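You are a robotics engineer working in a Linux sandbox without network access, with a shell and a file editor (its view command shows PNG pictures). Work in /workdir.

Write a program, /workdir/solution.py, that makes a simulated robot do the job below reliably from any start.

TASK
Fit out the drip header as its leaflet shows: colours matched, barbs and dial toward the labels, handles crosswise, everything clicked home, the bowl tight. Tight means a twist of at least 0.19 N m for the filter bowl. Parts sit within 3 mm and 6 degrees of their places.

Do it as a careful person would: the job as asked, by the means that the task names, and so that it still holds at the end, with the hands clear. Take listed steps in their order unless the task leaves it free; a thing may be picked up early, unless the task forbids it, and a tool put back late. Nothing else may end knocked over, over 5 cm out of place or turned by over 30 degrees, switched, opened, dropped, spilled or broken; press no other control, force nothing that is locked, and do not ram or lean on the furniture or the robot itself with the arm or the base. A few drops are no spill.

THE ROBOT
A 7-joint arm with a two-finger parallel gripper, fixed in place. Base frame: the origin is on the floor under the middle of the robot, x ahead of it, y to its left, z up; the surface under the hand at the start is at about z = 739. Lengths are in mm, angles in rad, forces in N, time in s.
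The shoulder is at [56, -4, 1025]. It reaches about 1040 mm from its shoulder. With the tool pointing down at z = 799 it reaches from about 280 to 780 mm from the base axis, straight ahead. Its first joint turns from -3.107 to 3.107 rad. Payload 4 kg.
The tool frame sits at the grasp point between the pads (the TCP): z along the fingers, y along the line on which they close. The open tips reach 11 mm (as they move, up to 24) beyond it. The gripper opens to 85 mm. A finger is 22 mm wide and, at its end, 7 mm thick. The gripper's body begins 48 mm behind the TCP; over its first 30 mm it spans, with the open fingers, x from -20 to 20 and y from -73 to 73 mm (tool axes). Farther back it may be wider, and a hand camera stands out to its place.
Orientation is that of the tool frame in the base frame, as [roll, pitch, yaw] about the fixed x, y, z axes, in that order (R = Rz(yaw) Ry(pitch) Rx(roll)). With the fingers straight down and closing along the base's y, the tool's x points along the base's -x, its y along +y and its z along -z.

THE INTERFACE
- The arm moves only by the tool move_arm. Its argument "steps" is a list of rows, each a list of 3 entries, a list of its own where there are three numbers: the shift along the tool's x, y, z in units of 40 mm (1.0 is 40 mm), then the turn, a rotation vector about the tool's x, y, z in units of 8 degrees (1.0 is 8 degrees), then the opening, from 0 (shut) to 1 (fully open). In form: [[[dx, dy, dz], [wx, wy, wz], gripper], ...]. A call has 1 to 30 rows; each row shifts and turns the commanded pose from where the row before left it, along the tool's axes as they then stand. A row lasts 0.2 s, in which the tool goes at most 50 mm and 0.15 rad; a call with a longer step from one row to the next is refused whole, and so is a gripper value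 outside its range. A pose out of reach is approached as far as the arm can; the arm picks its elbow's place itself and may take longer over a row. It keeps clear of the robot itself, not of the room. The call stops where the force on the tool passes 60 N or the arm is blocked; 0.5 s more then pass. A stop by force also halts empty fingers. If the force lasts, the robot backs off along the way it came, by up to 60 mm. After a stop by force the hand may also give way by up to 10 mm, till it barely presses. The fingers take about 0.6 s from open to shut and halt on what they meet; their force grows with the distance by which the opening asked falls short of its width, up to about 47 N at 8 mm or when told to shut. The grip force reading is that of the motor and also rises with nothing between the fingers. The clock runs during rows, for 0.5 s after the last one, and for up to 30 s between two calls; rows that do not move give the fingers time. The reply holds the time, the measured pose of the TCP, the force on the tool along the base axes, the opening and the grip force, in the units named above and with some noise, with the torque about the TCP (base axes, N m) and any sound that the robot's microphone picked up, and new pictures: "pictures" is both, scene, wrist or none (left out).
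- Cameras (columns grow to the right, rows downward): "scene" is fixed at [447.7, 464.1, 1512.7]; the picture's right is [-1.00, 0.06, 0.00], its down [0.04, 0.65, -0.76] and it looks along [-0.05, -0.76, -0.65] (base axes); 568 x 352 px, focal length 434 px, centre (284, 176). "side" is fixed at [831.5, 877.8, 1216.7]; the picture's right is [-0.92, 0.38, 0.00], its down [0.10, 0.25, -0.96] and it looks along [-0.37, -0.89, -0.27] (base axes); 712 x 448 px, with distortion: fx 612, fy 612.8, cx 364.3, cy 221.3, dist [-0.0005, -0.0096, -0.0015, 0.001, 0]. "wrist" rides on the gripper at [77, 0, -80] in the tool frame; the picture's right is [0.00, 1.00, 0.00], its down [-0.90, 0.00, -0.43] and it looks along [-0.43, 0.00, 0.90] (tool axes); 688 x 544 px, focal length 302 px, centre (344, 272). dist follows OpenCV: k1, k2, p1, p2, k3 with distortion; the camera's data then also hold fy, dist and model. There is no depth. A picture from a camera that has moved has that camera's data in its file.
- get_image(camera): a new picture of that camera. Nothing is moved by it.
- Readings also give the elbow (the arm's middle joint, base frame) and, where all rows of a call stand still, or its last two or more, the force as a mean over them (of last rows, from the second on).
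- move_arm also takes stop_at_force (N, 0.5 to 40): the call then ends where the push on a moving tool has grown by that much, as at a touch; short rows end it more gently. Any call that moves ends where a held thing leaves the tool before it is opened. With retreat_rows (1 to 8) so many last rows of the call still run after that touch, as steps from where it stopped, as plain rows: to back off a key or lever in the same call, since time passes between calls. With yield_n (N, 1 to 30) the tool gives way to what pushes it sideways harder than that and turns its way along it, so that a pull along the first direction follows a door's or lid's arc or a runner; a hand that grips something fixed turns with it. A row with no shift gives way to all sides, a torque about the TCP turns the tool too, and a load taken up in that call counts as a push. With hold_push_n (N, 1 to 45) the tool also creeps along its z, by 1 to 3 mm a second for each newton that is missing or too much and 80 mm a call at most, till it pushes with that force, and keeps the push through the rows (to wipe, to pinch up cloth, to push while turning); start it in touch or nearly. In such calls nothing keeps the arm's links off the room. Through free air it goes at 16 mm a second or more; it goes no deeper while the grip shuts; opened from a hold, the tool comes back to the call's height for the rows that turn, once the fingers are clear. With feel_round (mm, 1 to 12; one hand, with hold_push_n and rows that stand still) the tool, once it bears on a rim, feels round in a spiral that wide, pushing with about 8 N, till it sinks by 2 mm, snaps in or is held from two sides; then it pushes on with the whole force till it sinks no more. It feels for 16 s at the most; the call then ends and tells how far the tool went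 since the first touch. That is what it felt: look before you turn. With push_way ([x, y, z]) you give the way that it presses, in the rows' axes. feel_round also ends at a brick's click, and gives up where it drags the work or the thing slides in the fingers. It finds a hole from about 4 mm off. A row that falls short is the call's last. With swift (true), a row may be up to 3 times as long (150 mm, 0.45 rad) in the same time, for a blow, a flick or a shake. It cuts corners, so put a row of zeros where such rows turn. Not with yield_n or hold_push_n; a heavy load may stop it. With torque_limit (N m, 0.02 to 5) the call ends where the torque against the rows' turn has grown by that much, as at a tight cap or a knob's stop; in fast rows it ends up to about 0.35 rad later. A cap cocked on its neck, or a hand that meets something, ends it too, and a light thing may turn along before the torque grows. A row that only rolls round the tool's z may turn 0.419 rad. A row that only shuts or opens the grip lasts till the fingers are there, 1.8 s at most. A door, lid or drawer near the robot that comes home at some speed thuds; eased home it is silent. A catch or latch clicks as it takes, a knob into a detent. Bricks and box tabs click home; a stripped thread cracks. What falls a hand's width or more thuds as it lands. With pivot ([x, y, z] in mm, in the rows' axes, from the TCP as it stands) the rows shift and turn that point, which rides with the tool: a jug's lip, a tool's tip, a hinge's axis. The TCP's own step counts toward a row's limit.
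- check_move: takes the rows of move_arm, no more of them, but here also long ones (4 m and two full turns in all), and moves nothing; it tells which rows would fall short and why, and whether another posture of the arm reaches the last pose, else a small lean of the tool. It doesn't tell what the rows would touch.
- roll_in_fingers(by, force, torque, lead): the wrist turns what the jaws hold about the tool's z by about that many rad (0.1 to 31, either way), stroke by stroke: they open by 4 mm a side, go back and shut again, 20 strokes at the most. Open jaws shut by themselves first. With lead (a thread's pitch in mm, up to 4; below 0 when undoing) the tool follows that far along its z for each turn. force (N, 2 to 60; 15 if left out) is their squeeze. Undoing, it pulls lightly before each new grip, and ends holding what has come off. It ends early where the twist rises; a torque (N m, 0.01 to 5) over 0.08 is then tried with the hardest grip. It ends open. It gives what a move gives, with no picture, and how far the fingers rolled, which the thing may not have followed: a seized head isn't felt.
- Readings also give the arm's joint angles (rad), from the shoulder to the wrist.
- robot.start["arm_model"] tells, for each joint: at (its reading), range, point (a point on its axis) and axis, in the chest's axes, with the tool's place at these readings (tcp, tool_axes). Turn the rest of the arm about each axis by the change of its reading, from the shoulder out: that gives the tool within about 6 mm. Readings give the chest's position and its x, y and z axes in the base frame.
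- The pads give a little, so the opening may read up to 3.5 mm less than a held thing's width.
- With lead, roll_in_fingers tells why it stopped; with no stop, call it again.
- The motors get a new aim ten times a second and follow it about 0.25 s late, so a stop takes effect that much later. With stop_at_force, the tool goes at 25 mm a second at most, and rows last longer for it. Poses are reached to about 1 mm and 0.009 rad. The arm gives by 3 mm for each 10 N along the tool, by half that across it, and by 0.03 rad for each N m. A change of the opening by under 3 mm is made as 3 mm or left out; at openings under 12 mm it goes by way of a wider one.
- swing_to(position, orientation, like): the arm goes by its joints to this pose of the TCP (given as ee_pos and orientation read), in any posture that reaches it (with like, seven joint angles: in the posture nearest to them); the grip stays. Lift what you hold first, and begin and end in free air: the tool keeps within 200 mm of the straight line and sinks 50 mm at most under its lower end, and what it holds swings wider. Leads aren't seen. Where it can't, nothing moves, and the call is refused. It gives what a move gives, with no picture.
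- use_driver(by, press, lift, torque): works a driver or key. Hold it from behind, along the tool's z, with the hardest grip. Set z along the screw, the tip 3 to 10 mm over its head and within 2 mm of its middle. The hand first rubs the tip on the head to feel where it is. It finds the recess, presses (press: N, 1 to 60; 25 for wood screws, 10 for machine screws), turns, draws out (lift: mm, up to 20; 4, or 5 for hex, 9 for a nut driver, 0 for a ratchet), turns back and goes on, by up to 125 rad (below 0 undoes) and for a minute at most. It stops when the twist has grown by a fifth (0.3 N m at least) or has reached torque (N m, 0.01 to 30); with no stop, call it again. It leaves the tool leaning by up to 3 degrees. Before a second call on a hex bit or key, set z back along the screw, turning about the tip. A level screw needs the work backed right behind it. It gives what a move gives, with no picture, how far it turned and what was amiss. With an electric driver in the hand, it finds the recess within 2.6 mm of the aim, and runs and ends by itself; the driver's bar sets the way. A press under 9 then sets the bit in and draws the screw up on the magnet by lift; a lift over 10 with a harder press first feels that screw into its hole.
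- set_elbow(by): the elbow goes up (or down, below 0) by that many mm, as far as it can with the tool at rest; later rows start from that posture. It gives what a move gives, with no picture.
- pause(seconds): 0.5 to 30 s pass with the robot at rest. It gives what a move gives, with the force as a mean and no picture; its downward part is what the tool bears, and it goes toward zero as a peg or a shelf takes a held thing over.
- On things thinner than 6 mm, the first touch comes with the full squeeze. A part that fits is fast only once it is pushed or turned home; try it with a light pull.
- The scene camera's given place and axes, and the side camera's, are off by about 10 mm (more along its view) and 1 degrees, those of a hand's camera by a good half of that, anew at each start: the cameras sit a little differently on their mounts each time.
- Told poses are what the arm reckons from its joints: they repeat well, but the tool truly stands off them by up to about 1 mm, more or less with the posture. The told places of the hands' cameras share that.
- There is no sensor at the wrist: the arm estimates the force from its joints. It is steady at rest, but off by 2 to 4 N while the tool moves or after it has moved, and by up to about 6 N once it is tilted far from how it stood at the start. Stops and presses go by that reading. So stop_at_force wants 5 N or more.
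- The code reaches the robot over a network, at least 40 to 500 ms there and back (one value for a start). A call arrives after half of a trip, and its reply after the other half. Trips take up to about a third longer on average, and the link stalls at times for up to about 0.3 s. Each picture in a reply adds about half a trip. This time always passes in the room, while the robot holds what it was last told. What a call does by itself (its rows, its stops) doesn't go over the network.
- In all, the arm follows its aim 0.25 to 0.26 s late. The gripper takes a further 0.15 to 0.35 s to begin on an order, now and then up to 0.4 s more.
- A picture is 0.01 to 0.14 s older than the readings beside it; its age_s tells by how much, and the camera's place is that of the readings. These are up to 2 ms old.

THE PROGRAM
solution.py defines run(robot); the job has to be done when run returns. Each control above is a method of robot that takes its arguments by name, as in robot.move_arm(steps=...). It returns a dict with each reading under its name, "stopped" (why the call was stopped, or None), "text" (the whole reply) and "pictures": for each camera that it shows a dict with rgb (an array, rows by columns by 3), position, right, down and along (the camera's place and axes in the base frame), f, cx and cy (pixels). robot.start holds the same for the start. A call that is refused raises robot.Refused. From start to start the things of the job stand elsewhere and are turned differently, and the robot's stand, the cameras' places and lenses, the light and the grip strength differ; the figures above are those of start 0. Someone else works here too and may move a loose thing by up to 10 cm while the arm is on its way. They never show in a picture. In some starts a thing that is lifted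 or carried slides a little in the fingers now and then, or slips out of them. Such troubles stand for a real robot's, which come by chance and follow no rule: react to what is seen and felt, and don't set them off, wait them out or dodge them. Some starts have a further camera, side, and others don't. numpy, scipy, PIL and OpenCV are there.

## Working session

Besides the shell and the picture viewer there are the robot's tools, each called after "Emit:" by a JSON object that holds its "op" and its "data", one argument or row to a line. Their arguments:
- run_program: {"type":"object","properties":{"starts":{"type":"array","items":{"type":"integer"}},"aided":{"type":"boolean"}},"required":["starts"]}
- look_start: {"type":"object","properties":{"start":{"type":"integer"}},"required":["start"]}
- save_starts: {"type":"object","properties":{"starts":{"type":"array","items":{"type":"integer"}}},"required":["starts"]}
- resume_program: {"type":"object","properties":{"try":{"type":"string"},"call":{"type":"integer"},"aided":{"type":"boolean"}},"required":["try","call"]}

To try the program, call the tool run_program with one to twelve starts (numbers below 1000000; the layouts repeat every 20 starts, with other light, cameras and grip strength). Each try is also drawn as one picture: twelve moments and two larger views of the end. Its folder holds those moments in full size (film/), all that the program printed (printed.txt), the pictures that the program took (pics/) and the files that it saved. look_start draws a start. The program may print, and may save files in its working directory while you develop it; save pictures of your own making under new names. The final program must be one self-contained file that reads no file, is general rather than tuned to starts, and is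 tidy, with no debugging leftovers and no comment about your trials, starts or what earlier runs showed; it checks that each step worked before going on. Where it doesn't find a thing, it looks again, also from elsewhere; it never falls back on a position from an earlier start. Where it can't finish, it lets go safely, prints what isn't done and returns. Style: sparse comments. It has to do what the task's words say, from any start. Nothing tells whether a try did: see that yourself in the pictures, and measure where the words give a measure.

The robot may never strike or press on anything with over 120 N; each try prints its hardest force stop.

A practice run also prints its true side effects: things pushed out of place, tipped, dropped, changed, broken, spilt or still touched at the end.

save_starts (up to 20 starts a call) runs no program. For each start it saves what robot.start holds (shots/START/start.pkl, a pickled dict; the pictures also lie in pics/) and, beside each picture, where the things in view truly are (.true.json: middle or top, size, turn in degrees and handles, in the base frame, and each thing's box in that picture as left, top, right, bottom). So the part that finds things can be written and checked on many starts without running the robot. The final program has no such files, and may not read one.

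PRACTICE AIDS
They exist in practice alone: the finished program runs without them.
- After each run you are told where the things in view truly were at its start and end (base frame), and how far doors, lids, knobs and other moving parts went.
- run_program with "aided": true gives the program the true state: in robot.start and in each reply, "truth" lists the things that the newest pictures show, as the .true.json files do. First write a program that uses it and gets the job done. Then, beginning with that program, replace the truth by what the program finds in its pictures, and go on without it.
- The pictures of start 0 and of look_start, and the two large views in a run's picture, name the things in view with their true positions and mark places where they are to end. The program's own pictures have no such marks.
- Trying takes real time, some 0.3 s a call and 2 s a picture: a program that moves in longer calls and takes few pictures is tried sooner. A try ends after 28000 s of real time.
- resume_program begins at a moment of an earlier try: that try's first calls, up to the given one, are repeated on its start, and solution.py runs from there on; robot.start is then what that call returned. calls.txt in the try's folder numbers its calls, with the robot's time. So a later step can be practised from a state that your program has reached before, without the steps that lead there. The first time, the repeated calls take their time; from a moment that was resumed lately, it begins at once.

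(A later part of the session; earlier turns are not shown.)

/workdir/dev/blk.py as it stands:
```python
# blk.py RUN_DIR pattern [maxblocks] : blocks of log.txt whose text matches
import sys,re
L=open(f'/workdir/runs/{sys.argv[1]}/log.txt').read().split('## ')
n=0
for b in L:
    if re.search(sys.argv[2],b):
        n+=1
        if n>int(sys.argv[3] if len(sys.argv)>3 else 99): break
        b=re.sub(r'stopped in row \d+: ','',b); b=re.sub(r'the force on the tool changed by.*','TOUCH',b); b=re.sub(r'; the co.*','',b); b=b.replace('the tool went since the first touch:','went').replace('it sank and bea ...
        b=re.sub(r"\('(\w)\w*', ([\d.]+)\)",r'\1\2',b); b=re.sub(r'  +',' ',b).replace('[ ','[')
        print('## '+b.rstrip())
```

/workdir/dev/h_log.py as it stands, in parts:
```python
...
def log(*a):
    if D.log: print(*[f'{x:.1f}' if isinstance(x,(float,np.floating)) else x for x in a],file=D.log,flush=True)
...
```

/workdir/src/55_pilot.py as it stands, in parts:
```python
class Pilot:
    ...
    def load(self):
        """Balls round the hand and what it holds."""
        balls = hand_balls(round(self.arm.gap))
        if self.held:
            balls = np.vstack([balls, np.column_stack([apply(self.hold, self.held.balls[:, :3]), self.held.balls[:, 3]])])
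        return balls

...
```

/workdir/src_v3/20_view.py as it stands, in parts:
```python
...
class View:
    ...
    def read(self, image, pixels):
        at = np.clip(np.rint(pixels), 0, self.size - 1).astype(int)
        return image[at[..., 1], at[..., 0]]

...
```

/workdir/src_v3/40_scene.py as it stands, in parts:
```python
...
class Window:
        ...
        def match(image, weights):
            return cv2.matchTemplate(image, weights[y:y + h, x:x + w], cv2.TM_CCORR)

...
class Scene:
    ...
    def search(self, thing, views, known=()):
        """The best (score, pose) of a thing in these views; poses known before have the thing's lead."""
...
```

```bash
cd /workdir; python3 dev/blk.py 013_start51 "^yellow cartridge" | cut -c1-210; python3 dev/blk.py 013_start56 "^yellow cartridge" | cut -c1-210
```

```text
## yellow cartridge c88 t191 pic29 cpu53
 plan yellow cartridge F1.6 0/0 w14 tcp[0. 0. 45.9] open32 up1.00 cpu1.9
 hover pic30 moved [0.2 -0.2 -0. ] apart 0.3 score 0.77 [err [0. -0.5 0.1] true [186.2 -175.6 15.9] yaw -158 tilt 0] 
 down pic31 moved [-0.1 -0.4 0. ] apart 0.4 score 0.79 [err [-0.1 -0.9 0.1] true [186.2 -175.6 15.9] yaw -158 tilt 0] 
 picked gap 14.0 edges 164
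 hold pic33 [err [-0.5 -1.9 -0.5] true [260.1 1.5 123.9] yaw -160 tilt 0]
 c108 t216 s16 foot [260.2 -0. 70.6] F [-1. 0. 4.] gap 14.0 TOUCH
 NOT in foot 70.7
 c109 t224 h19 f3 foot [260.1 1.1 63.9] F [-3. -0. 3.] gap 14.0 went [0.9, 0.2, -6.8] | SANK
 in foot 64.0
 c110 t226 h28 foot [260.1 2.4 61.8] F [-9. 1. 28.] gap 14.0 
 let go -0.1
 measure pic35 0.90 [259.7 0.2 55.3] rv[-0. -0. 91.6] [err [-0.4 -2.3 -7.6] true [260.1 2.5 78.9] yaw -162 tilt 9]
## yellow cartridge c115 t231 pic35 cpu55
 c120 t237 s7 tcp [259.4 0.6 118.8] F [-3. -1. 4.] gap 0.0 TOUCH
 c121 t239 h30 tcp [259.9 0.8 118.3] F [-11. -0. 30.] gap 0.0 
 c122 t241 h45 tcp [260.2 0.6 117.9] F [-16. -1. 44.] gap 0.0 
 c123 t242 h6 tcp [260.2 0.6 118.2] F [-3. -2. 8.] gap 0.0 
 pressed foot 63.2 click False
 TROUBLE <run_path>.Trouble: the yellow cartridge does not go home @ ['new', 'advance', 'finish']
## yellow cartridge c158 t295 pic44 cpu60
 c165 t303 s7 tcp [259. 3.3 118.2] F [-2. 0. 3.] gap 0.0 TOUCH
 c166 t305 h30 tcp [258.9 3.3 117.7] F [-10. 1. 30.] gap 0.0 
 c167 t307 h45 tcp [258.8 3. 117.2] F [-14. 2. 44.] gap 0.0 
 c168 t308 h6 tcp [258.9 3. 117.5] F [-3. 0. 8.] gap 0.0 
 pressed foot 62.5 click False
 TROUBLE <run_path>.Trouble: the yellow cartridge does not go home @ ['new', 'advance', 'finish']
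## yellow cartridge c169 t309 pic44 cpu60
 measure pic47 0.94 [259.6 2.9 61.6] rv[-0.2 0.1 96.6] [err [-0.5 1.5 0.7] true [260.1 1.5 76.9] yaw -162 tilt 9]
 STUDY yellow cartridge pic45-47 t322 cpu2 0.90>0.94 [259.6 2.9 61.6] rv[-0.2 0.1 96.6] up1.00 apart 0 [err [-0.5 1.5 0.7] true [260.1 1.5 76.9] yaw -162 tilt 9]
 c180 t334 s7 tcp [260. 3. 117.5] F [-1. 0. 7.] gap 0.0 TOUCH
 c181 t336 h30 tcp [260. 3.1 117.1] F [-9. 0. 30.] gap 0.0 
 c182 t338 h45 tcp [259.8 2.8 116.9] F [-14. 1. 45.] gap 0.0 
 c183 t339 h6 tcp [259.7 3.7 117.3] F [-2. 0. 7.] gap 0.0 
 pressed foot 62.3 click False
 TROUBLE <run_path>.Trouble: the yellow cartridge does not go home @ ['new', 'advance', 'finish']
## yellow cartridge c184 t340 pic47 cpu62
 measure pic50 0.97 [260. 2.8 61. ] rv[-0.2 0.2 97. ] [err [-0.1 1.4 0.1] true [260.1 1.5 76.9] yaw -162 tilt 8]
 STUDY yellow cartridge pic48-50 t355 cpu2 0.92>0.97 [260. 2.8 61. ] rv[-0.2 0.2 97. ] up1.00 apart 1 [err [-0.1 1.4 0.1] true [260.1 1.5 76.9] yaw -162 tilt 8]
 c199 t371 s7 tcp [259.2 2.7 117.2] F [-2. 0. 4.] gap 0.0 TOUCH
 c200 t372 h30 tcp [259.4 2.9 116.6] F [-10. 2. 29.] gap 0.0 
 c201 t374 h45 tcp [259.5 2.1 113.9] F [-16. 2. 42.] gap 0.0 
 c202 t375 h6 tcp [259.7 3.1 114.7] F [-5. 1. 6.] gap 0.0 
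 pressed foot 59.7 click False
 -> yellow cartridge home True fitted True
## yellow cartridge c68 t166 pic21 cpu52
 plan yellow cartridge F2.9 15/15 w14 tcp[-2.4 4.2 45. ] open32 up1.00 cpu2.2
 hover pic22 moved [0.1 -0.9 -0. ] apart 0.9 score 0.90 [err [-0.2 -1. 0.2] true [325.1 179.5 16. ] yaw 75 tilt 0] 
 down pic23 moved [-0.1 -0. -0. ] apart 0.1 score 0.80 [err [-0.3 -1.1 0.2] true [325.1 179.5 16. ] yaw 75 tilt 0] 
 picked gap 14.1 edges 172
 hold pic25 [err [0.4 -2.6 0.2] true [259.9 2.8 125. ] yaw 86 tilt 0]
 in foot 65.6
 c88 t198 h28 foot [259.4 3. 62. ] F [-6. 8. 28.] gap 14.1 
 c89 t200 h28 foot [259.5 3.1 61.6] F [-6. 8. 28.] gap 14.1 
 let go 0.0
 measure pic27 0.95 [260.2 1.8 59.7] rv[-0. 0. 150.5] [err [0.3 -1. -2.4] true [259.9 2.8 78. ] yaw 82 tilt 10]
## yellow cartridge c94 t205 pic27 cpu55
 c101 t216 s7 tcp [260.6 1.5 118.9] F [-0. 0. 1.] gap 0.0 TOUCH
 c102 t218 h30 tcp [260.6 1.6 118.4] F [-7. 8. 30.] gap 0.0 
 c103 t220 h45 tcp [260.7 1.6 118.2] F [-11. 13. 45.] gap 0.0 
 c104 t221 h6 tcp [260.6 1.6 118.4] F [-2. 2. 9.] gap 0.0 
 pressed foot 63.3 click False
 TROUBLE <run_path>.Trouble: the yellow cartridge does not go home @ ['new', 'advance', 'finish']
## yellow cartridge c142 t296 pic36 cpu62
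 c146 t304 s7 tcp [259.8 3.1 118.5] F [-1. -0. 1.] gap 0.0 TOUCH
 c147 t306 h30 tcp [259.8 3.1 118. ] F [-8. 8. 30.] gap 0.0 
 c148 t308 h45 tcp [259.9 2.9 117.5] F [-12. 12. 45.] gap 0.0 
 c149 t309 h6 tcp [259.8 3. 117.7] F [-3. 2. 10.] gap 0.0 
 pressed foot 62.6 click False
 TROUBLE <run_path>.Trouble: the yellow cartridge does not go home @ ['new', 'advance', 'finish']
## yellow cartridge c150 t310 pic36 cpu63
 measure pic39 0.90 [259.4 2.7 62.5] rv[-0. 0.2 148.2] [err [0.2 0.6 1.4] true [259.2 2.1 77. ] yaw 81 tilt 9]
 STUDY yellow cartridge pic37-39 t325 cpu3 0.86>0.90 [259.4 2.7 62.5] rv[-0. 0.2 148.2] up1.00 apart 1 [err [0.2 0.6 1.4] true [259.2 2.1 77. ] yaw 81 tilt 9]
 c164 t338 s7 tcp [258.8 2.7 118. ] F [0. -1. 2.] gap 0.0 TOUCH
 c165 t340 h30 tcp [258.8 2.9 117.3] F [-7. 7. 31.] gap 0.0 
 c166 t342 h45 tcp [258.8 2.7 116.8] F [-10. 11. 44.] gap 0.0 
 c167 t344 h6 tcp [258.8 2.7 117.1] F [-2. 1. 10.] gap 0.0 
 pressed foot 62.0 click False
 TROUBLE <run_path>.Trouble: the yellow cartridge does not go home @ ['new', 'advance', 'finish']
## yellow cartridge c168 t345 pic39 cpu65
 measure pic42 0.92 [259.6 2.7 61.6] rv[-0. 0.4 147.1] [err [0.5 0.7 0.6] true [259.2 2.1 77. ] yaw 81 tilt 9]
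 STUDY yellow cartridge pic40-42 t362 cpu2 0.88>0.92 [259.6 2.7 61.6] rv[-0. 0.4 147.1] up1.00 apart 1 [err [0.5 0.7 0.6] true [259.2 2.1 77. ] yaw 81 tilt 9]
 c182 t374 s7 tcp [259.6 3.1 117.2] F [-0. -0. 1.] gap 0.0 TOUCH
 c183 t376 h30 tcp [259.6 3.1 116.6] F [-7. 8. 30.] gap 0.0 
 c184 t378 h45 tcp [259.5 2.2 114.4] F [-12. 14. 44.] gap 0.0 
 c185 t380 h6 tcp [259.5 2.5 114.8] F [-3. 4. 9.] gap 0.0 
 pressed foot 59.7 click False
 -> yellow cartridge home True fitted True
```

```bash
cd /workdir; python3 dev/blk.py 013_start51 "^(green tap|yellow tap|green handle)" | cut -c1-200
```

```text
## green tap c251 t467 pic60 cpu71
 plan green tap s5.3 40/52 w34 tcp[14.7 8.7 33.1] open52 up0.00 cpu0.6
 hover pic61 moved [-0. 0.2 -0.8] apart 1.1 score 0.81 [err [-0.3 -0.5 -1.2] true [554. 157.7 13.9] yaw 53 tilt 90] 
 down pic62 moved [1.1 0.8 0.1] apart 1.4 score 0.77 [err [0.9 0.3 -0.7] true [554. 157.7 13.9] yaw 53 tilt 90] 
 picked gap 34.1 edges 275
 hold pic64 [err [0.2 0.1 0.6] true [435. 157.6 79.9] yaw 148 tilt 1]
 c272 t501 s7 foot [430.2 150. 1. ] F [-2. -1. 5.] gap 34.1 TOUCH
 let go 1.1
## green tap c275 t505 pic64 cpu73
 plan green tap F1.2 0/0 w34 tcp[0. 0. 37.] open52 up1.00 cpu0.4
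 hover pic65 moved [0. -0.6 -0. ] apart 0.6 score 0.81 [err [-0.4 -0.1 0.5] true [436. 158.6 29.9] yaw 148 tilt 0] 
 down pic66 moved [0.3 0.2 -0.1] apart 0.5 score 0.80 [err [-0.1 0.1 0.4] true [436. 158.6 29.9] yaw 148 tilt 0] 
 picked gap 34.1 edges 286
 hold pic68 [err [-1.2 -0.9 -0.8] true [197.1 -10.5 146.9] yaw 6 tilt 1]
 in foot 58.8
 c296 t544 h20 foot [196.3 0.7 57.6] F [-4. 2. 18.] gap 33.5 heard: snap
 let go -1.4
 measure pic70 0.83 [196.1 0.3 57.8] rv[0. 0.1 3.3] [err [-0.4 -0.8 -0.6] true [197.1 -9.5 88.9] yaw 7 tilt 0]
 -> green tap home True fitted True
## yellow tap c301 t548 pic70 cpu77
 plan yellow tap s7.1 7/8 w34 tcp[20.7 5.3 14.2] open52 up-0.00 cpu1.9
 hover pic71 moved [-0. 0.3 -0.1] apart 3.0 score 0.72 [err [0.1 0.1 -0. ] true [719.1 -17.2 13.9] yaw 76 tilt 90] 
 down pic72 moved [-0.4 0.4 -0.1] apart 0.9 score 0.72 [err [-0.3 0.2 -0.4] true [719.1 -17.2 13.9] yaw 76 tilt 90] 
 picked gap 32.8 edges 290
 hold pic74 [err [-0.5 0.3 0.3] true [507.2 -179.4 63.9] yaw 47 tilt 94]
 let go -0.6
## yellow tap c323 t581 pic74 cpu80
 plan yellow tap s4.2 45/45 w34 tcp[11.9 3.4 29.4] open52 up0.00 cpu0.7
 hover pic75 moved [1. -1.1 -1.2] apart 2.7 score 0.73 [err [0.7 -0.4 -0.2] true [507.2 -178.4 13.9] yaw 60 tilt 90] 
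 down pic76 moved [-0.2 -0.2 -0.1] apart 1.1 score 0.79 [err [0.5 -0.7 -0.7] true [507.2 -178.4 13.9] yaw 60 tilt 90] 
 picked gap 32.8 edges 277
 hold pic78 [err [0.1 -0.2 0.5] true [453.2 -189.4 79.9] yaw -29 tilt 2]
 c338 t620 s7 foot [460. -180.4 0.9] F [1. 1. 5.] gap 32.8 TOUCH
 let go 1.0
## yellow tap c341 t624 pic78 cpu82
 plan yellow tap F1.1 0/0 w34 tcp[0. 0. 37.] open52 up1.00 cpu0.6
 hover pic79 moved [1.6 -0.9 -0. ] apart 2.0 score 0.71 [err [0.4 0.1 0.5] true [456.2 -190.4 29.9] yaw -27 tilt 0] 
 down pic80 moved [-0. -0.1 -0.1] apart 0.2 score 0.73 [err [0.5 -0.1 0.4] true [456.2 -190.4 29.9] yaw -27 tilt 0] 
 picked gap 34.1 edges 267
 hold pic82 [err [-0.4 -1. 0.2] true [259.1 -10.5 143.9] yaw 0 tilt 0]
 c356 t646 s8 foot [259.8 0.1 71.8] F [-1. -1. 2.] gap 34.1 TOUCH
 NOT in foot 71.9
 c357 t649 h11 f3 foot [260. 0.7 59.1] F [-1. 2. 3.] gap 34.1 went [1.0, -0.2, -12.6] | SANK
 in foot 59.2
 c358 t651 h20 foot [260.2 1.3 58.8] F [-6. 3. 20.] gap 34.1 
 c359 t653 h30 foot [260.3 1.6 58.5] F [-9. 3. 30.] gap 34.1 
 c360 t655 h40 foot [261.5 4.1 46. ] F [-7. 2. 32.] gap 34.1 
 c361 t656 h40 foot [261.9 4.3 43.7] F [-8. 1. 40.] gap 34.1 
 let go -15.3
 measure pic84 0.90 [260.3 0.7 59.4] rv[-0. 0.1 2.4] [err [-0.4 -0.4 -0. ] true [261.1 -9.5 89.9] yaw 2 tilt 0]
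## yellow tap c366 t662 pic84 cpu84
 c374 t673 s7 tcp [260.2 0.6 144. ] F [0. 2. 4.] gap 0.0 TOUCH
 c375 t675 h30 tcp [260.5 3.2 143.4] F [-4. 1. 30.] gap 0.0 
 c376 t676 h45 tcp [260.5 3.1 143.3] F [-9. 2. 45.] gap 0.0 
 c377 t678 h6 tcp [260.3 0.8 143.8] F [0. 1. 8.] gap 0.0 
 pressed foot 59.8 click False
 TROUBLE <run_path>.Trouble: the yellow tap does not go home @ ['new', 'advance', 'finish']
## yellow tap c435 t776 pic97 cpu92
 c442 t787 s7 tcp [259.9 0.8 143.9] F [0. 0. 5.] gap 0.0 TOUCH
 c443 t789 h30 tcp [260.5 3.4 143.3] F [-3. -1. 31.] gap 0.0 
 c444 t791 h45 tcp [260.5 3.5 143.2] F [-9. 0. 45.] gap 0.0 
 c445 t792 h6 tcp [259.8 0.8 143.9] F [-0. -1. 8.] gap 0.0 
 pressed foot 59.9 click False
 TROUBLE <run_path>.Trouble: the yellow tap does not go home @ ['new', 'advance', 'finish']
## yellow tap c446 t793 pic97 cpu92
 measure pic100 0.87 [259.8 0.5 58.2] rv[-0.2 0.2 2. ] [err [0.1 -0.6 -1.2] true [260.1 -9.5 89.9] yaw 3 tilt 0]
 STUDY yellow tap pic98-100 t810 cpu4 0.83>0.87 [259.8 0.5 58.2] rv[-0.2 0.2 2. ] up1.00 apart 1 [err [0.1 -0.6 -1.2] true [260.1 -9.5 89.9] yaw 3 tilt 0]
 c456 t821 s7 tcp [260.3 0.8 144. ] F [-2. -1. 3.] gap 0.0 TOUCH
 c457 t822 h30 tcp [260.6 3.7 143.3] F [-7. -2. 31.] gap 0.0 
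 c458 t824 h45 tcp [260.8 3.5 143.1] F [-10. -1. 44.] gap 0.0 
 c459 t826 h6 tcp [260.2 0.4 142.2] F [-3. -2. 7.] gap 0.0 heard: snap
 pressed foot 58.2 click True
 measure pic101 0.85 [260.1 0.4 57.5] rv[-0.2 0.1 4.3] [err [-0.2 -0.6 -0.9] true [261.1 -9.5 88.9] yaw 3 tilt 0]
 -> yellow tap home True fitted False
## yellow tap c461 t827 pic101 cpu97
 plan yellow tap F1.5 0/0 w34 tcp[0. 0. 40.5] open52 up1.00 cpu0.6
 measure pic102 0.84 [259.9 0.3 56.9] rv[-0.2 0.1 3.6] [err [-0.5 -0.8 -1.5] true [261.1 -9.5 88.9] yaw 3 tilt 0]
 hover pic102 moved [-0.2 -0.1 -0.6] apart 0.7 score 0.80 [err [-0.5 -0.8 -1.5] true [261.1 -9.5 88.9] yaw 3 tilt 0] 
 down pic103 moved [0.3 -0.4 0.5] apart 1.0 score 0.83 [err [-0.4 -1.2 -1. ] true [261.1 -9.5 88.9] yaw 3 tilt 0] 
 c474 t840 foot [260. -0.7 77.3] F [-1. -0. 4.] gap 34.1 heard: pop
 picked gap 34.1 edges 287
 hold pic105 [err [0.2 -1.2 -0.6] true [260.1 -10.5 146.9] yaw 1 tilt 0]
 c483 t850 s8 foot [259.2 0.7 71.4] F [-1. -2. 4.] gap 34.1 TOUCH
 NOT in foot 71.5
 c484 t854 h11 f3 foot [260.7 -0.1 58.8] F [-0. -1. 3.] gap 34.1 went [-1.4, -1.6, -12.6] | SANK
 in foot 58.9
 c485 t856 h20 foot [260.3 0.8 58.5] F [-5. -1. 19.] gap 34.1 
 c486 t858 h30 foot [260.3 1.6 57.9] F [-7. 0. 29.] gap 34.1 
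 c487 t860 h40 foot [259.3 3.5 44.7] F [-5. 2. 33.] gap 34.1 
 c488 t862 h40 foot [259. 4. 40.7] F [-7. 2. 39.] gap 34.1 
 c489 t864 h40 foot [259. 4. 40.7] F [-7. 2. 40.] gap 34.1 
 let go -18.3
 measure pic107 0.89 [260.2 0.3 58.6] rv[-0.2 -0. 2.2] [err [-0.6 -0.8 -0.8] true [261.1 -9.5 89.9] yaw 3 tilt 0]
## yellow tap c494 t868 pic107 cpu98
 c499 t876 s7 tcp [260. 0.8 143.8] F [-0. 0. 5.] gap 0.0 TOUCH
 c500 t878 h30 tcp [260. 3.5 143.3] F [-8. 0. 31.] gap 0.0 
 c501 t880 h45 tcp [260.3 3.3 143.2] F [-12. 1. 45.] gap 0.0 
 c502 t881 h6 tcp [259.6 1.4 143.7] F [-3. -0. 10.] gap 0.0 
 pressed foot 59.7 click False
 TROUBLE <run_path>.Trouble: the yellow tap does not go home @ ['new', 'advance', 'finish']
## yellow tap c503 t882 pic107 cpu98
 measure pic110 0.86 [259.9 0.5 58.2] rv[-0.2 0. 2.2] [err [0.2 -0.6 -1.2] true [260.1 -9.5 89.9] yaw 3 tilt 0]
 STUDY yellow tap pic108-110 t900 cpu4 0.82>0.86 [259.9 0.5 58.2] rv[-0.2 0. 2.2] up1.00 apart 0 [err [0.2 -0.6 -1.2] true [260.1 -9.5 89.9] yaw 3 tilt 0]
 c513 t910 s7 tcp [259.9 1.1 143.8] F [-1. 1. 4.] gap 0.0 TOUCH
 c514 t912 h30 tcp [260.2 3.8 143.5] F [-5. 1. 29.] gap 0.0 
 c515 t914 h45 tcp [260.3 3.7 143.4] F [-11. 2. 46.] gap 0.0 
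 c516 t915 h6 tcp [260. 1.4 144. ] F [-1. 1. 11.] gap 0.0 
 pressed foot 60.0 click False
 TROUBLE <run_path>.Trouble: the yellow tap does not go home @ ['new', 'advance', 'finish']
## yellow tap c517 t916 pic110 cpu103
 measure pic113 0.86 [260.1 0.5 58.2] rv[-0.2 0. 2.6] [err [-0.6 -0.6 -1.2] true [261.1 -9.5 89.9] yaw 3 tilt 0]
 STUDY yellow tap pic111-113 t934 cpu6 0.82>0.86 [260.1 0.5 58.2] rv[-0.2 0. 2.6] up1.00 apart 0 [err [-0.6 -0.6 -1.2] true [261.1 -9.5 89.9] yaw 3 tilt 0]
 c529 t947 s7 tcp [260.1 1.6 143.9] F [-2. -1. 3.] gap 0.0 TOUCH
 c530 t949 h30 tcp [260.8 4.1 143.2] F [-6. -0. 30.] gap 0.0 
 c531 t951 h45 tcp [260.2 1.2 142.4] F [-13. -1. 44.] gap 0.0 heard: snap
 c532 t952 h6 tcp [260.2 1.3 142.6] F [-1. -1. 9.] gap 0.0 
 pressed foot 58.6 click True
 measure pic114 0.85 [260.1 0.3 57.3] rv[-0.2 0. 4.2] [err [-0.2 -0.8 -1.1] true [261.1 -9.5 88.9] yaw 3 tilt 0]
 -> yellow tap home True fitted False
## yellow tap c534 t953 pic114 cpu109
 plan yellow tap F1.5 0/0 w34 tcp[0. 0. 40.5] open52 up1.00 cpu0.4
 measure pic115 0.86 [260.3 0.4 56.4] rv[-0.2 0. 3.6] [err [-0.2 -0.7 -1.9] true [261.1 -9.5 88.9] yaw 3 tilt 0]
 hover pic115 moved [0.2 0.1 -0.9] apart 0.9 score 0.82 [err [-0.2 -0.7 -1.9] true [261.1 -9.5 88.9] yaw 3 tilt 0] 
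 down pic116 moved [-0.2 -0.6 0.8] apart 1.2 score 0.83 [err [-0.5 -1.3 -1.1] true [261.1 -9.5 88.9] yaw 3 tilt 0] 
 c542 t963 foot [260. -0.7 77. ] F [1. -2. 5.] gap 34.1 heard: pop
 picked gap 34.1 edges 289
 hold pic118 [err [-0. -0.9 -1.2] true [260.1 -10.5 146.9] yaw 0 tilt 0]
 c549 t971 s8 foot [259.1 0.2 71.1] F [-2. 0. 5.] gap 34.1 TOUCH
 NOT in foot 71.2
 c550 t975 h11 f3 foot [260.4 -0.5 58.5] F [-2. 1. 2.] gap 34.1 went [-0.7, -1.2, -12.8] | SANK
 in foot 58.6
 c551 t977 h20 foot [260.5 0.6 58.2] F [-7. 2. 20.] gap 34.1 
 c552 t979 h30 foot [260.4 1.3 57.2] F [-9. 2. 29.] gap 34.1 
 c553 t981 h40 foot [259.4 3.1 44.4] F [-6. 4. 32.] gap 34.1 
 c554 t983 h40 foot [259. 3.4 40.7] F [-8. 4. 40.] gap 34.1 
 c555 t984 h40 foot [259.1 3.4 40.7] F [-8. 4. 40.] gap 34.1 
 let go -18.3
 measure pic120 0.89 [260.2 0.4 58.5] rv[-0.2 -0.1 -0.7] [err [-0.1 -0.7 -0.8] true [260.1 -9.5 89.9] yaw -2 tilt 0]
## yellow tap c560 t989 pic120 cpu110
 c565 t997 s7 tcp [259.9 1.4 143.8] F [-0. -0. 3.] gap 0.0 TOUCH
 c566 t999 h30 tcp [260.5 3.9 143.2] F [-5. -0. 30.] gap 0.0 
 c567 t1001 h45 tcp [259.9 0.9 142.4] F [-12. 1. 46.] gap 0.0 heard: snap
 c568 t1002 h6 tcp [259.9 1.1 142.6] F [-2. -1. 8.] gap 0.0 
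 pressed foot 58.6 click True
 measure pic121 0.84 [260.2 0.3 57.5] rv[-0.2 -0.1 -0.7] [err [-0.1 -0.8 -0.9] true [260.1 -9.5 88.9] yaw -2 tilt 0]
 -> yellow tap home True fitted True
## green handle c594 t1038 pic127 cpu112
 plan green handle F1.7 0/0 w16 tcp[0. 0. 28.9] open34 up1.00 cpu0.2
 hover pic128 moved [-1.1 0.7 -0. ] apart 1.3 score 0.84 [err [-0.6 0.1 0.5] true [498.1 70.6 7.9] yaw 175 tilt 0] 
 down pic129 moved [0.7 0.5 -0. ] apart 0.8 score 0.62 [err [0.1 0.6 0.4] true [498.1 70.6 7.9] yaw 175 tilt 0] 
 picked gap 15.6 edges 204
 hold pic131 [err [0.1 0.3 -2.4] true [196.1 0.5 171.9] yaw -177 tilt 1]
 in foot 109.4
 c616 t1072 h20 foot [196. 0.9 108.9] F [-2. 2. 20.] gap 15.1 
 c617 t1074 h30 foot [196. 0.7 107.9] F [-6. 2. 30.] gap 15.1 heard: snap
 let go -3.1
 measure pic133 0.86 [195.7 0.1 109.4] rv[-0. -0. -177.5] [err [-0.4 -0.4 -1. ] true [196.1 0.5 118.9] yaw -177 tilt 0]
 -> green handle home True fitted True
```

```bash
cd /workdir; python3 dev/blk.py 013_start57 "TROUBLE|^bowl" | cut -c1-200; python3 dev/blk.py 013_start55 "does not go home" | cut -c1-200
```

```text
## yellow tap c242 t402 pic54 cpu62
 plan yellow tap s5.7 38/52 w34 tcp[13.5 3.3 33.7] open52 up-0.02 cpu0.8
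 hover pic55 moved [-0.4 0.1 -1.1] apart 4.4 score 0.65 [err [0.3 -0.6 -2.7] true [164.3 68.5 14.1] yaw -113 tilt 90] 
 down pic56 moved [-0.3 0.9 -0.1] apart 1.4 score 0.78 [err [-0. 0. -2.4] true [164.3 68.5 14.1] yaw -113 tilt 90] 
 picked gap 32.6 edges 290
 hold pic58 [err [2.9 -0.3 -0.6] true [457.4 130.5 81.1] yaw -172 tilt 1]
 TROUBLE <run_path>.Trouble: the yellow tap has slid too far in the fingers @ ['new', 'advance', 'carry_out', 'carry']
 hold pic59 [err [1.8 -0. -0.6] true [458.4 130.5 137.1] yaw -172 tilt 1]
 hold pic60 [err [-1. 1.1 -0.1] true [453.3 -186.5 80.1] yaw -52 tilt 1]
 let go 0.1
## blue handle c435 t692 pic94 cpu80
 plan blue handle F1.6 0/0 w16 tcp[0. 0. 28.9] open34 up1.00 cpu0.2
 hover pic95 moved [-0.3 -0.2 -0. ] apart 0.4 score 0.88 [err [0.3 -1.1 0.5] true [546.3 15.5 8.1] yaw 107 tilt 0] 
 down pic96 moved [0. 0. 0.] apart 0.0 score -0.57 [err [13.2 -55.1 0.5] true [533.3 69.5 8.1] yaw 110 tilt 0] 
 TROUBLE <run_path>.Trouble: the fingers missed the blue handle @ ['new', 'advance', 'carry_out', 'new', 'pick']
## bowl c585 t917 pic129 cpu94
 plan bowl s4.2 41/52 w50 tcp[-0.3 8.1 76.6] open68 up-0.06 cpu0.9
 hover pic130 moved [0.3 0.7 0.1] apart 4.5 score 0.82 [err [-0. -0.5 -1.2] true [-87.7 -189.4 27.1] yaw -170 tilt 92] 
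 down pic131 moved [0.3 0.1 0. ] apart 0.7 score 0.67 [err [0.3 -0.3 -1. ] true [-87.7 -189.4 27.1] yaw -170 tilt 92] 
 picked gap 50.0 edges 290
 hold pic133 [err [0.9 -0.4 0.1] true [-79.7 -179.4 103.1] yaw -147 tilt 2]
 c602 t956 s7 foot [-81.2 -179.6 1.6] F [0. 0. 2.] gap 50.0 TOUCH
 let go 1.5
## bowl c605 t959 pic133 cpu96
 plan bowl F0.6 0/0 w50 tcp[0. 0. 71.4] open68 up1.00 cpu0.7
 hover pic134 moved [-2.9 -2.7 0. ] apart 4.0 score 0.64 [err [1.8 -1.2 0.5] true [-84.7 -181.4 53.1] yaw -147 tilt 0] 
 down pic135 moved [-0. -0.1 0. ] apart 0.1 score 0.62 [err [1.7 -1.3 0.5] true [-84.7 -181.4 53.1] yaw -147 tilt 0] 
 picked gap 48.3 edges 276
 hold pic137 [err [-0.9 -1.9 -0.1] true [1.3 1.6 228.1] yaw 120 tilt 0]
 c625 t990 s8 foot [-1.5 -0.8 67.1] F [-0. -2. 2.] gap 48.3 TOUCH
 NOT in foot 67.2
 c628 t1010 h11 f3 foot [-1.4 -0.1 67. ] F [0. 1. 3.] gap 48.3 went [-0.2, -0.1, -0.3]
 NOT in foot 66.8
 hold pic138 [err [-0.2 -1.2 -0.6] true [-1.7 -1.4 219.1] yaw 120 tilt 0]
 c637 t1025 s8 foot [0.1 0.3 70. ] F [-1. -3. 2.] gap 48.3 TOUCH
 NOT in foot 69.9
 c640 t1037 h11 f6 foot [-1.4 -0.4 67.4] F [-1. -4. 2.] gap 48.3 went [-1.8, 2.0, -2.6] | SANK
 NOT in foot 67.0
 hold pic139 [err [-0.8 -0.9 0.5] true [-0.7 0.6 219.1] yaw 121 tilt 0]
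 TROUBLE <run_path>.Trouble: the bowl does not go in @ ['new', 'advance', 'carry_out', 'enter']
 hold pic140 [err [-0.9 -1.1 0. ] true [-0.7 0.6 219.1] yaw 121 tilt 0]
 hold pic141 [err [1.6 -1.4 0.3] true [-21.7 -178.4 104.1] yaw -149 tilt 0]
 c651 t1057 s7 foot [-20.5 -180.8 0.5] F [-0. -2. 2.] gap 48.3 TOUCH
 let go 0.4
## bowl c654 t1061 pic141 cpu102
 plan bowl F0.6 0/0 w50 tcp[0. 0. 71.4] open68 up1.00 cpu0.7
 hover pic142 moved [-0.7 -0.9 -0. ] apart 1.2 score 0.71 [err [1. -1.5 0.5] true [-21.7 -179.4 53.1] yaw -149 tilt 0] 
 down pic143 moved [0.3 -0. 0. ] apart 0.3 score 0.59 [err [1.3 -1.5 0.5] true [-21.7 -179.4 53.1] yaw -149 tilt 0] 
 picked gap 49.0 edges 286
 hold pic145 [err [-0.6 -1. -0.6] true [0.3 1.6 229.1] yaw 123 tilt 0]
 c674 t1087 s8 foot [0.6 0.6 70.1] F [-0. -3. 1.] gap 49.0 TOUCH
 NOT in foot 70.7
 c677 t1098 h11 f3 foot [-1.7 -0.7 67.3] F [-1. -3. 2.] gap 49.0 went [-1.3, 2.1, -2.9] | SANK
 NOT in foot 67.0
 hold pic146 [err [-0.6 -0.9 -0.3] true [-0.7 -0.4 219.1] yaw 122 tilt 0]
 c686 t1114 s8 foot [-1.5 -0.4 67.9] F [-3. -2. 3.] gap 48.3 TOUCH
 NOT in foot 67.8
 c689 t1135 h11 f6 foot [-1.7 -0.3 67.7] F [-1. -4. 9.] gap 48.3 went [0.0, -0.2, -0.1]
 c690 t1137 s9 foot [-2. -1.2 68. ] F [0. -2. 1.] gap 48.3 TOUCH
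 in foot 67.9
 let go 0.1
 measure pic148 0.72 [-1. 0.1 67.5] rv[0.3 0.1 28.2] [err [-0.2 -0.7 -0.1] true [-0.7 0.6 121.1] yaw 120 tilt 0]
## bowl c696 t1141 pic148 cpu104
 c701 t1218 t0.45 tcp [-0.6 0.5 153.1] F [0. -2. 0.] gap 74.1 fingers rolled: 16.057 | strokes: 6
 c702 t1246 t0.45 tcp [0.3 0.6 152.6] F [-1. -2. 1.] gap 74.5 fingers rolled: 2.496 | strokes: 3 | stopped: the twist at the wrist rose to the torque asked for
 c712 t1263 h15 tcp [-1.7 0.3 188.9] F [-2. -3. 15.] gap 0.0 
 c713 t1264 h6 tcp [-1.7 0.4 189. ] F [-1. -3. 6.] gap 0.0 
 pressed foot 58.8 click False
 -> bowl home True fitted True
END t1267 cpu104 calls716 pics148 []
## yellow tap c430 t876 pic95 cpu114
 c435 t885 s7 tcp [260.1 0.2 144.4] F [1. -1. 1.] gap 0.0 TOUCH
 c436 t887 h30 tcp [260. 2.6 143.8] F [-4. -1. 31.] gap 0.0 
 c437 t889 h45 tcp [259.9 2.5 143.7] F [-8. -1. 44.] gap 0.0 
 c438 t891 h6 tcp [260. 0.3 144. ] F [-1. -0. 8.] gap 0.0 
 pressed foot 60.0 click False
 TROUBLE <run_path>.Trouble: the yellow tap does not go home @ ['new', 'advance', 'finish']
```

```bash
cd /workdir; cat > dev/yaws.py <<'E'
import re,glob,sys,numpy as np
for kind in ('tap','handle','gauge'):
    H,M=[],[]
    for f in sorted(sum((glob.glob(f'/workdir/runs/{r}_start*/log.txt') for r in sys.argv[1:]),[])):
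        for b in open(f).read().split('## ')[1:]:
            if not re.match(rf'(\w+ )?{kind} c',b): continue
            per=180 if kind=='handle' else 360; w=lambda a:(a+per/2)%per-per/2
            if re.search(r'plan .* F\d',b):
                m=re.search(r'hold pic(\d+).*yaw (\S+) tilt (\d+)',b)
                if m: H.append((w(float(m.group(2))),f.split('/')[-2],m.group(1)))
            for m in re.finditer(r'measure pic(\d+) (\S+) .*rv\[(.*?)\].*yaw (\S+) tilt (\d+)',b):
                if float(m.group(2))>.4 and int(m.group(5))<5: M.append((w(float(m.group(3).split()[2])-float(m.group(4))),f.split('/')[-2],m.group(1)))
    print(kind,'carried',len(H),np.round(np.std([h[0] for h in H]),1),[h for h in H if abs(h[0])>3])
    print(kind,'measure',len(M),np.round(np.std([h[0] for h in M]),1),[(round(h[0],1),*h[1:]) for h in M if abs(h[0])>2])
E
python3 dev/yaws.py 011 012 013; cat dev/pp.py; python3 dev/pp.py 013_start51:65 013_start51:66 013_start51:67 013_start51:68 013_start51:69 013_start51:70
```

```text
tap carried 55 1.8 [(4.0, '011_start0', '43'), (-9.0, '012_start3', '33'), (6.0, '013_start51', '68')]
tap measure 77 1.3 [(2.2, '011_start13', '56'), (3.0, '011_start5', '31'), (-2.7, '012_start8', '82'), (-3.7, '013_start51', '70'), (2.8, '013_start55', '81'), (-4.8, '013_start59', '81')]
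handle carried 57 1.7 [(4.0, '012_start1', '67'), (-6.0, '012_start2', '135'), (4.0, '012_start4', '140')]
handle measure 47 1.0 [(5.5, '012_start2', '131')]
gauge carried 19 0.6 []
gauge measure 36 2.0 [(4.8, '011_start10', '85'), (-8.8, '011_start14', '65'), (2.4, '011_start22', '75'), (2.3, '011_start6', '86'), (-2.4, '012_start8', '138'), (2.4, '013_start56', '134'), (2.1, '013_start57', '111')]
# pp.py run:pic ... : montage of wrist pictures (log numbering), middle crop
import sys,glob,cv2,numpy as np
ims=[]
for a in [a for a in sys.argv[1:] if ':' in a]:
    r,n=a.split(':'); f=sorted(glob.glob(f'/workdir/runs/{r}/pics/*_wrist.png'))[int(n)]; im=cv2.imread(f)
    im=(255*(im/255.)**.7).astype(np.uint8); im=im if '-f' in sys.argv else im[150:500,170:520]
    im=cv2.resize(im,(400,400*im.shape[0]//im.shape[1])); cv2.putText(im,a[4:],(4,16),0,.5,(0,0,255)); ims.append(im)
c=min(len(ims),4 if len(ims)!=6 else 3)
while len(ims)%c: ims.append(ims[0]*0)
cv2.imwrite('/tmp/m.png',np.vstack([np.hstack(ims[k:k+c]) for k in range(0,len(ims),c)]))
```

View /tmp/m.png

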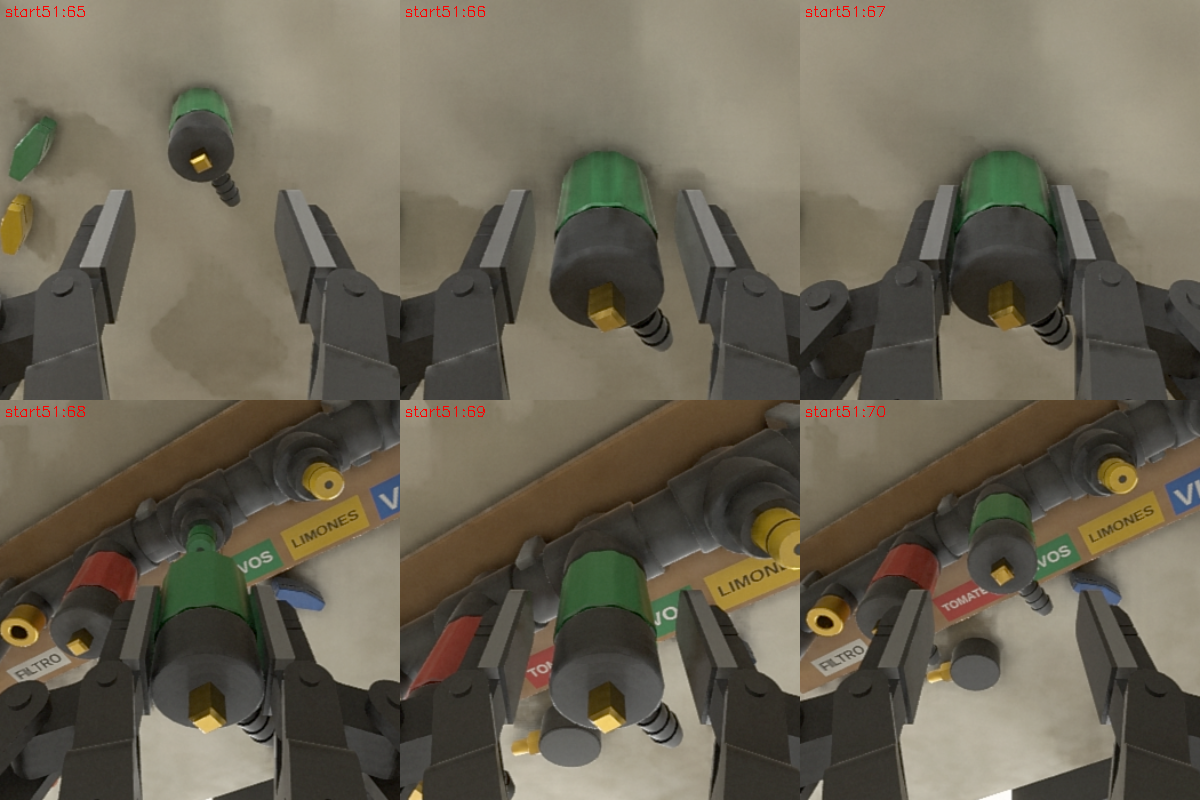

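```bash
cd /workdir; for s in 51 55 56 59; do python3 dev/blk.py 013_start$s "^bowl" | grep -A30 "plan bowl F" | grep -v "hover\|down pic\|picked\|^##" | cut -c1-170; done; grep -h -A16 "plan bowl F" runs/012_start*/log.txt runs/011_start*/log.txt | grep " in foot" | tr '\n' ';'
```

```text
 plan bowl F0.7 0/0 w50 tcp[0. 0. 71.4] open68 up1.00 cpu0.4
 hold pic177 [err [0.1 -1.1 0.5] true [-0.9 0.3 227.9] yaw -82 tilt 0]
 c833 t1392 s8 foot [0.8 -0. 67.6] F [-0. 1. 3.] gap 49.1 TOUCH
 NOT in foot 67.8
 c836 t1412 h11 f3 foot [0.8 0.7 66.9] F [4. 2. 12.] gap 48.9 went [-0.3, 0.2, -0.7]
 c837 t1414 s9 foot [0.9 0.6 67. ] F [0. -1. 4.] gap 48.9 TOUCH
 in foot 67.7
 let go -0.1
 measure pic179 0.79 [0.1 0.4 67.8] rv[0.1 -0. 174.7] [err [0. 0.1 0.4] true [0.1 0.3 120.9] yaw -81 tilt 0]
 c849 t1494 t0.45 tcp [-0.1 0.4 153.2] F [-0. -0. 4.] gap 73.3 fingers rolled: 16.057 | strokes: 6
 c850 t1522 t0.45 tcp [-0.3 0.5 153.1] F [1. -0. 3.] gap 73.3 fingers rolled: 2.496 | strokes: 3 | stopped: the twist at the wrist rose to the torque asked for
 c861 t1540 h15 tcp [0.5 0.9 188.6] F [-5. -1. 16.] gap 0.0 
 c862 t1541 h6 tcp [0.5 0.9 188.7] F [-3. 1. 6.] gap 0.0 
 pressed foot 58.7 click False
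 -> bowl home True fitted True
END t1544 cpu132 calls865 pics179 []
 plan bowl F0.6 0/0 w50 tcp[0. 0. 71.4] open68 up1.00 cpu0.8
 hold pic173 [err [-0.2 1.4 -0.3] true [0. -0.5 228.9] yaw -135 tilt 0]
 c797 t1579 s8 foot [0.2 -1.4 67.2] F [0. 1. -0.] gap 50.0 TOUCH
 NOT in foot 67.4
 c800 t1600 h11 f3 foot [0.2 -1. 67.1] F [-10. -1. 10.] gap 50.0 went [0.0, 0.0, -0.2]
 c801 t1601 s9 foot [0.2 -1. 67.1] F [0. -0. 0.] gap 50.0 TOUCH
 in foot 67.2
 let go -0.1
 measure pic175 0.84 [0.4 -0.2 67.2] rv[-0. -0.2 133.6] [err [0.3 1.1 -0.2] true [0. -1.5 120.9] yaw -136 tilt 0]
 c813 t1684 t0.45 tcp [0.1 -1. 153.4] F [1. 0. 0.] gap 71.8 fingers rolled: 16.057 | strokes: 6
 c814 t1712 t0.45 tcp [-0.4 -0.8 152.3] F [0. -2. 1.] gap 72.4 fingers rolled: 2.496 | strokes: 3 | stopped: the twist at the wrist rose to the torque asked for
 c822 t1728 h15 tcp [0.1 -0.2 189.2] F [-2. -2. 15.] gap 0.0 
 c823 t1729 h6 tcp [0.1 -0.2 189.2] F [-0. -0. 6.] gap 0.0 
 pressed foot 59.2 click False
 -> bowl home True fitted True
END t1733 cpu157 calls826 pics175 []
 plan bowl F0.6 0/0 w50 tcp[0. 0. 71.4] open68 up1.00 cpu0.8
 hold pic164 [err [-0.9 -1.4 0.5] true [1.1 1.6 228. ] yaw -27 tilt 0]
 c798 t1471 s8 foot [-1.1 0.7 69.5] F [0. 0. -1.] gap 48.9 TOUCH
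 NOT in foot 69.9
 c801 t1492 h11 f3 foot [-1.3 -0.2 67.1] F [10. 4. 7.] gap 48.3 went [-0.2, 0.0, -0.3]
 c802 t1494 s9 foot [-1.3 -0.2 67.1] F [1. 0. 1.] gap 48.3 TOUCH
 in foot 67.1
 let go 0.0
 measure pic166 0.81 [-0.8 -0.5 67.2] rv[0.2 0. -115.3] [err [-0.6 -0.7 -0.3] true [-0.3 0.2 121. ] yaw -28 tilt 0]
 c812 t1573 t0.45 tcp [-0.3 0.6 154.2] F [-0. -1. 0.] gap 72.9 fingers rolled: 15.533 | strokes: 6
 c813 t1610 t0.45 tcp [-0.5 0.7 153.4] F [-0. -1. 0.] gap 72.3 fingers rolled: 3.159 | strokes: 4 | stopped: the twist at the wrist rose to the torque asked for
 c821 t1624 h15 tcp [-1.5 -0.6 189.1] F [-4. 1. 15.] gap 0.0 
 c822 t1625 h6 tcp [-1.5 -0.6 189.1] F [-2. -0. 7.] gap 0.0 
 pressed foot 59.0 click False
 -> bowl home True fitted True
END t1629 cpu134 calls825 pics166 []
 plan bowl F0.6 0/0 w50 tcp[0. 0. 71.4] open68 up1.00 cpu0.4
 hold pic141 [err [-0.2 0.9 -0.4] true [-0.2 -0.5 230.1] yaw -115 tilt 0]
 c645 t1118 s8 foot [0.5 -0.7 67.4] F [-1. -2. 3.] gap 49.3 TOUCH
 NOT in foot 67.1
 c648 t1139 h11 f3 foot [-0.2 -0.1 66.9] F [4. -1. 9.] gap 49.0 went [-0.4, -0.6, -0.3]
 c649 t1141 s9 foot [-0.1 -0.4 67.2] F [0. -3. 3.] gap 49.0 TOUCH
 in foot 67.0
 let go 0.1
 measure pic143 0.76 [-0.6 -0.3 68.2] rv[0.1 -0.1 151.3] [err [-0.3 0.2 0.5] true [-0.2 -0.5 121.1] yaw -116 tilt 0]
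 c658 t1220 t0.45 tcp [-0.2 -0.1 154.6] F [-0. -1. 0.] gap 73.4 fingers rolled: 16.057 | strokes: 6
 c659 t1248 t0.45 tcp [-0.4 -0.2 154.1] F [-1. -1. 1.] gap 74.1 fingers rolled: 2.513 | strokes: 3 | stopped: the twist at the wrist rose to the torque asked for
 c670 t1267 h15 tcp [-0.3 -0.4 189.2] F [-2. -4. 16.] gap 0.0 
 c671 t1268 h6 tcp [-0.3 -0.4 189.3] F [0. -3. 6.] gap 0.0 
 pressed foot 59.1 click False
 -> bowl home True fitted True
END t1272 cpu112 calls674 pics143 []
  NOT in foot 66.7;  in foot 69.5;  NOT in foot 70.5;  NOT in foot 68.0;  NOT in foot 70.0;  NOT in foot 68.2;  NOT in foot 67.2;  in foot 66.9;  NOT in foot 70.2;  NOT in foot 67.4;  NOT in foot 68.0;  in foot 67.7;  NOT in foot 66.9;  in foot 66.8;  NOT in foot 69.8;  NOT in foot 66.0;  NOT in foot 66.6;  in foot 66.3;  NOT in foot 70.7;  in foot 70.5;  NOT in foot 70.4;  in foot 67.1;  NOT in foot 88.0;  NOT in foot 66.6;  NOT in foot 67.6;  in foot 66.5;  NOT in foot 69.9;  in foot 67.2;  NOT in foot 70.8;  NOT in foot 67.1;  NOT in foot 68.0;  in foot 67.2;  NOT in foot 67.6;  in foot 67.1;
```

```bash
cd /workdir; cat > dev/pushes.py <<'E'
import re,glob,sys,pickle,numpy as np
# lateral force against vertical in hold_push calls, in radial/tangential axes
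rows=[]
for f in sorted(sum((glob.glob(f'/workdir/runs/{r}_start*/log.txt') for r in sys.argv[1:]),[])):
    H=pickle.load(open(glob.glob(f.replace('log.txt','state_*'))[0],'rb'))['H']
    for b in open(f).read().split('## ')[1:]:
        name=re.match(r'(.*?) c\d',b).group(1).split()[-1]
        for m in re.finditer(r"\('hold_push_n', (\d+)\) (foot|tcp) \[(.*?)\] F \[(.*?)\] gap \S+ (.*)",b):
            p=H[:3,:3]@np.array(m.group(3).split(),float)+H[:3,3]; F=np.array(m.group(4).split(),float); r=p[:2]/np.hypot(*p[:2])
            if F[2]>15: rows.append((name,m.group(2),np.hypot(*p[:2]),F[2],F[:2]@r,F[:2]@[-r[1],r[0]],'snap' in m.group(5),f.split('/')[-2]))
for name in ('cartridge','tap','handle','gauge','spine'):
    for how in ('foot','tcp'):
        R=[r for r in rows if r[0]==name and r[1]==how]
        if R: print(name,how,len(R),'rad/z',np.round(np.percentile([r[4]/r[3] for r in R],[10,50,90]),2),'tan/z',np.round(np.percentile([r[5]/r[3] for r in R],[10,50,90]),2),'snaps at',sorted(int(r[3]) for r in R if r[6]))
R=np.array([(r[2],r[4]/r[3]) for r in rows if r[0] in('cartridge','handle') and r[3]>25]); 
for lo in range(450,800,50):
    k=(R[:,0]>lo)&(R[:,0]<lo+50)
    if k.any(): print(lo,k.sum(),np.median(R[k,1]).round(2))
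E
python3 dev/pushes.py 011 012 013
```

```text
Traceback (most recent call last):
  File "/workdir/dev/pushes.py", line 5, in <module>
    H=pickle.load(open(glob.glob(f.replace('log.txt','state_*'))[0],'rb'))['H']
                       ~~~~~~~~~~~~~~~~~~~~~~~~~~~~~~~~~~~~~~~~~^^^
IndexError: list index out of range
```

```bash
cd /workdir; sed -i "s|    H=pickle.load|    if not glob.glob(f.replace('log.txt','state_*')): continue\n    H=pickle.load|" dev/pushes.py; python3 dev/pushes.py 011 012 013; sed -n 108,124p runs/013_start51/calls.txt; sed -n 366,378p runs/013_start51/calls.txt; ls runs/013_start51 | tr '\n' ' '
```

```text
cartridge foot 84 rad/z [-0.36 -0.29 -0.21] tan/z [-0.05  0.    0.06] snaps at []
cartridge tcp 38 rad/z [-0.38 -0.33 -0.26] tan/z [-0.05 -0.01  0.04] snaps at []
tap foot 131 rad/z [-0.35 -0.27 -0.19] tan/z [-0.08  0.    0.08] snaps at [18, 19, 19, 19, 19, 20, 20, 20, 20, 20, 21, 21, 28, 28, 28, 28, 28, 29, 29, 29, 29, 29, 29, 29, 30, 30, 30, 30, 31, 31, 39, 40, 40, 41]
tap tcp 36 rad/z [-0.33 -0.24 -0.13] tan/z [-0.04 -0.01  0.02] snaps at [29, 30, 30, 30, 30, 30, 31, 31, 44, 44, 45, 46, 46]
handle foot 83 rad/z [-0.39 -0.27 -0.16] tan/z [-0.08  0.    0.07] snaps at [18, 18, 19, 19, 19, 20, 20, 20, 20, 20, 20, 20, 20, 20, 20, 21, 21, 21, 21, 27, 29, 29, 29, 29, 29, 29, 29, 29, 29, 30, 30, 30, 30, 30, 30, 30, 30, 30, 30, 31, 31, 31, 31, 31, 33]
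gauge foot 35 rad/z [-0.38 -0.3  -0.23] tan/z [-0.09 -0.    0.06] snaps at [21, 28, 28, 29, 29, 29, 30, 30, 30, 31, 38, 39, 39, 39, 40]
spine foot 41 rad/z [-0.48 -0.27  0.12] tan/z [-0.1  -0.01  0.06] snaps at [19, 19, 19, 20, 28, 29, 30, 31, 31, 40]
spine tcp 9 rad/z [-0.3  -0.26 -0.2 ] tan/z [-0.03  0.01  0.04] snaps at [30]
500 50 -0.29
550 72 -0.29
600 22 -0.35
108 216.5 s move_arm
109 224.3 s move_arm
110 226.1 s move_arm
111 228.2 s move_arm
112 228.2 s get_image
113 229.8 s move_arm
114 230.8 s move_arm
115 230.9 s get_image
116 232.2 s move_arm
117 233.0 s move_arm
118 234.0 s move_arm
119 234.8 s move_arm
120 236.9 s move_arm
121 238.8 s move_arm
122 240.6 s move_arm
123 241.8 s move_arm
124 242.8 s move_arm
366 663.3 s move_arm
367 665.8 s swing_to
368 666.6 s move_arm
369 667.6 s move_arm
370 668.4 s move_arm
371 669.2 s move_arm
372 670.0 s move_arm
373 672.9 s move_arm
374 674.7 s move_arm
375 676.5 s move_arm
376 677.7 s move_arm
377 678.9 s move_arm
378 682.4 s move_arm
calls.txt film film.png log.txt pics printed.txt solution.py state_115.pkl state_124.pkl state_158.pkl state_169.pkl state_184.pkl state_203.pkl state_224.pkl state_251.pkl state_275.pkl state_301.pkl state_323.pkl state_341.pkl state_366.pkl state_378.pkl state_39.pkl state_407.pkl state_435.pkl state_446.pkl state_461.pkl state_494.pkl state_503.pkl state_517.pkl state_534.pkl state_560.pkl state_570.pkl state_594.pkl state_622.pkl state_648.pkl state_66.pkl state_677.pkl state_705.pkl state_732.pkl state_754.pkl state_766.pkl state_790.pkl state_812.pkl state_843.pkl state_88.pkl 
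```

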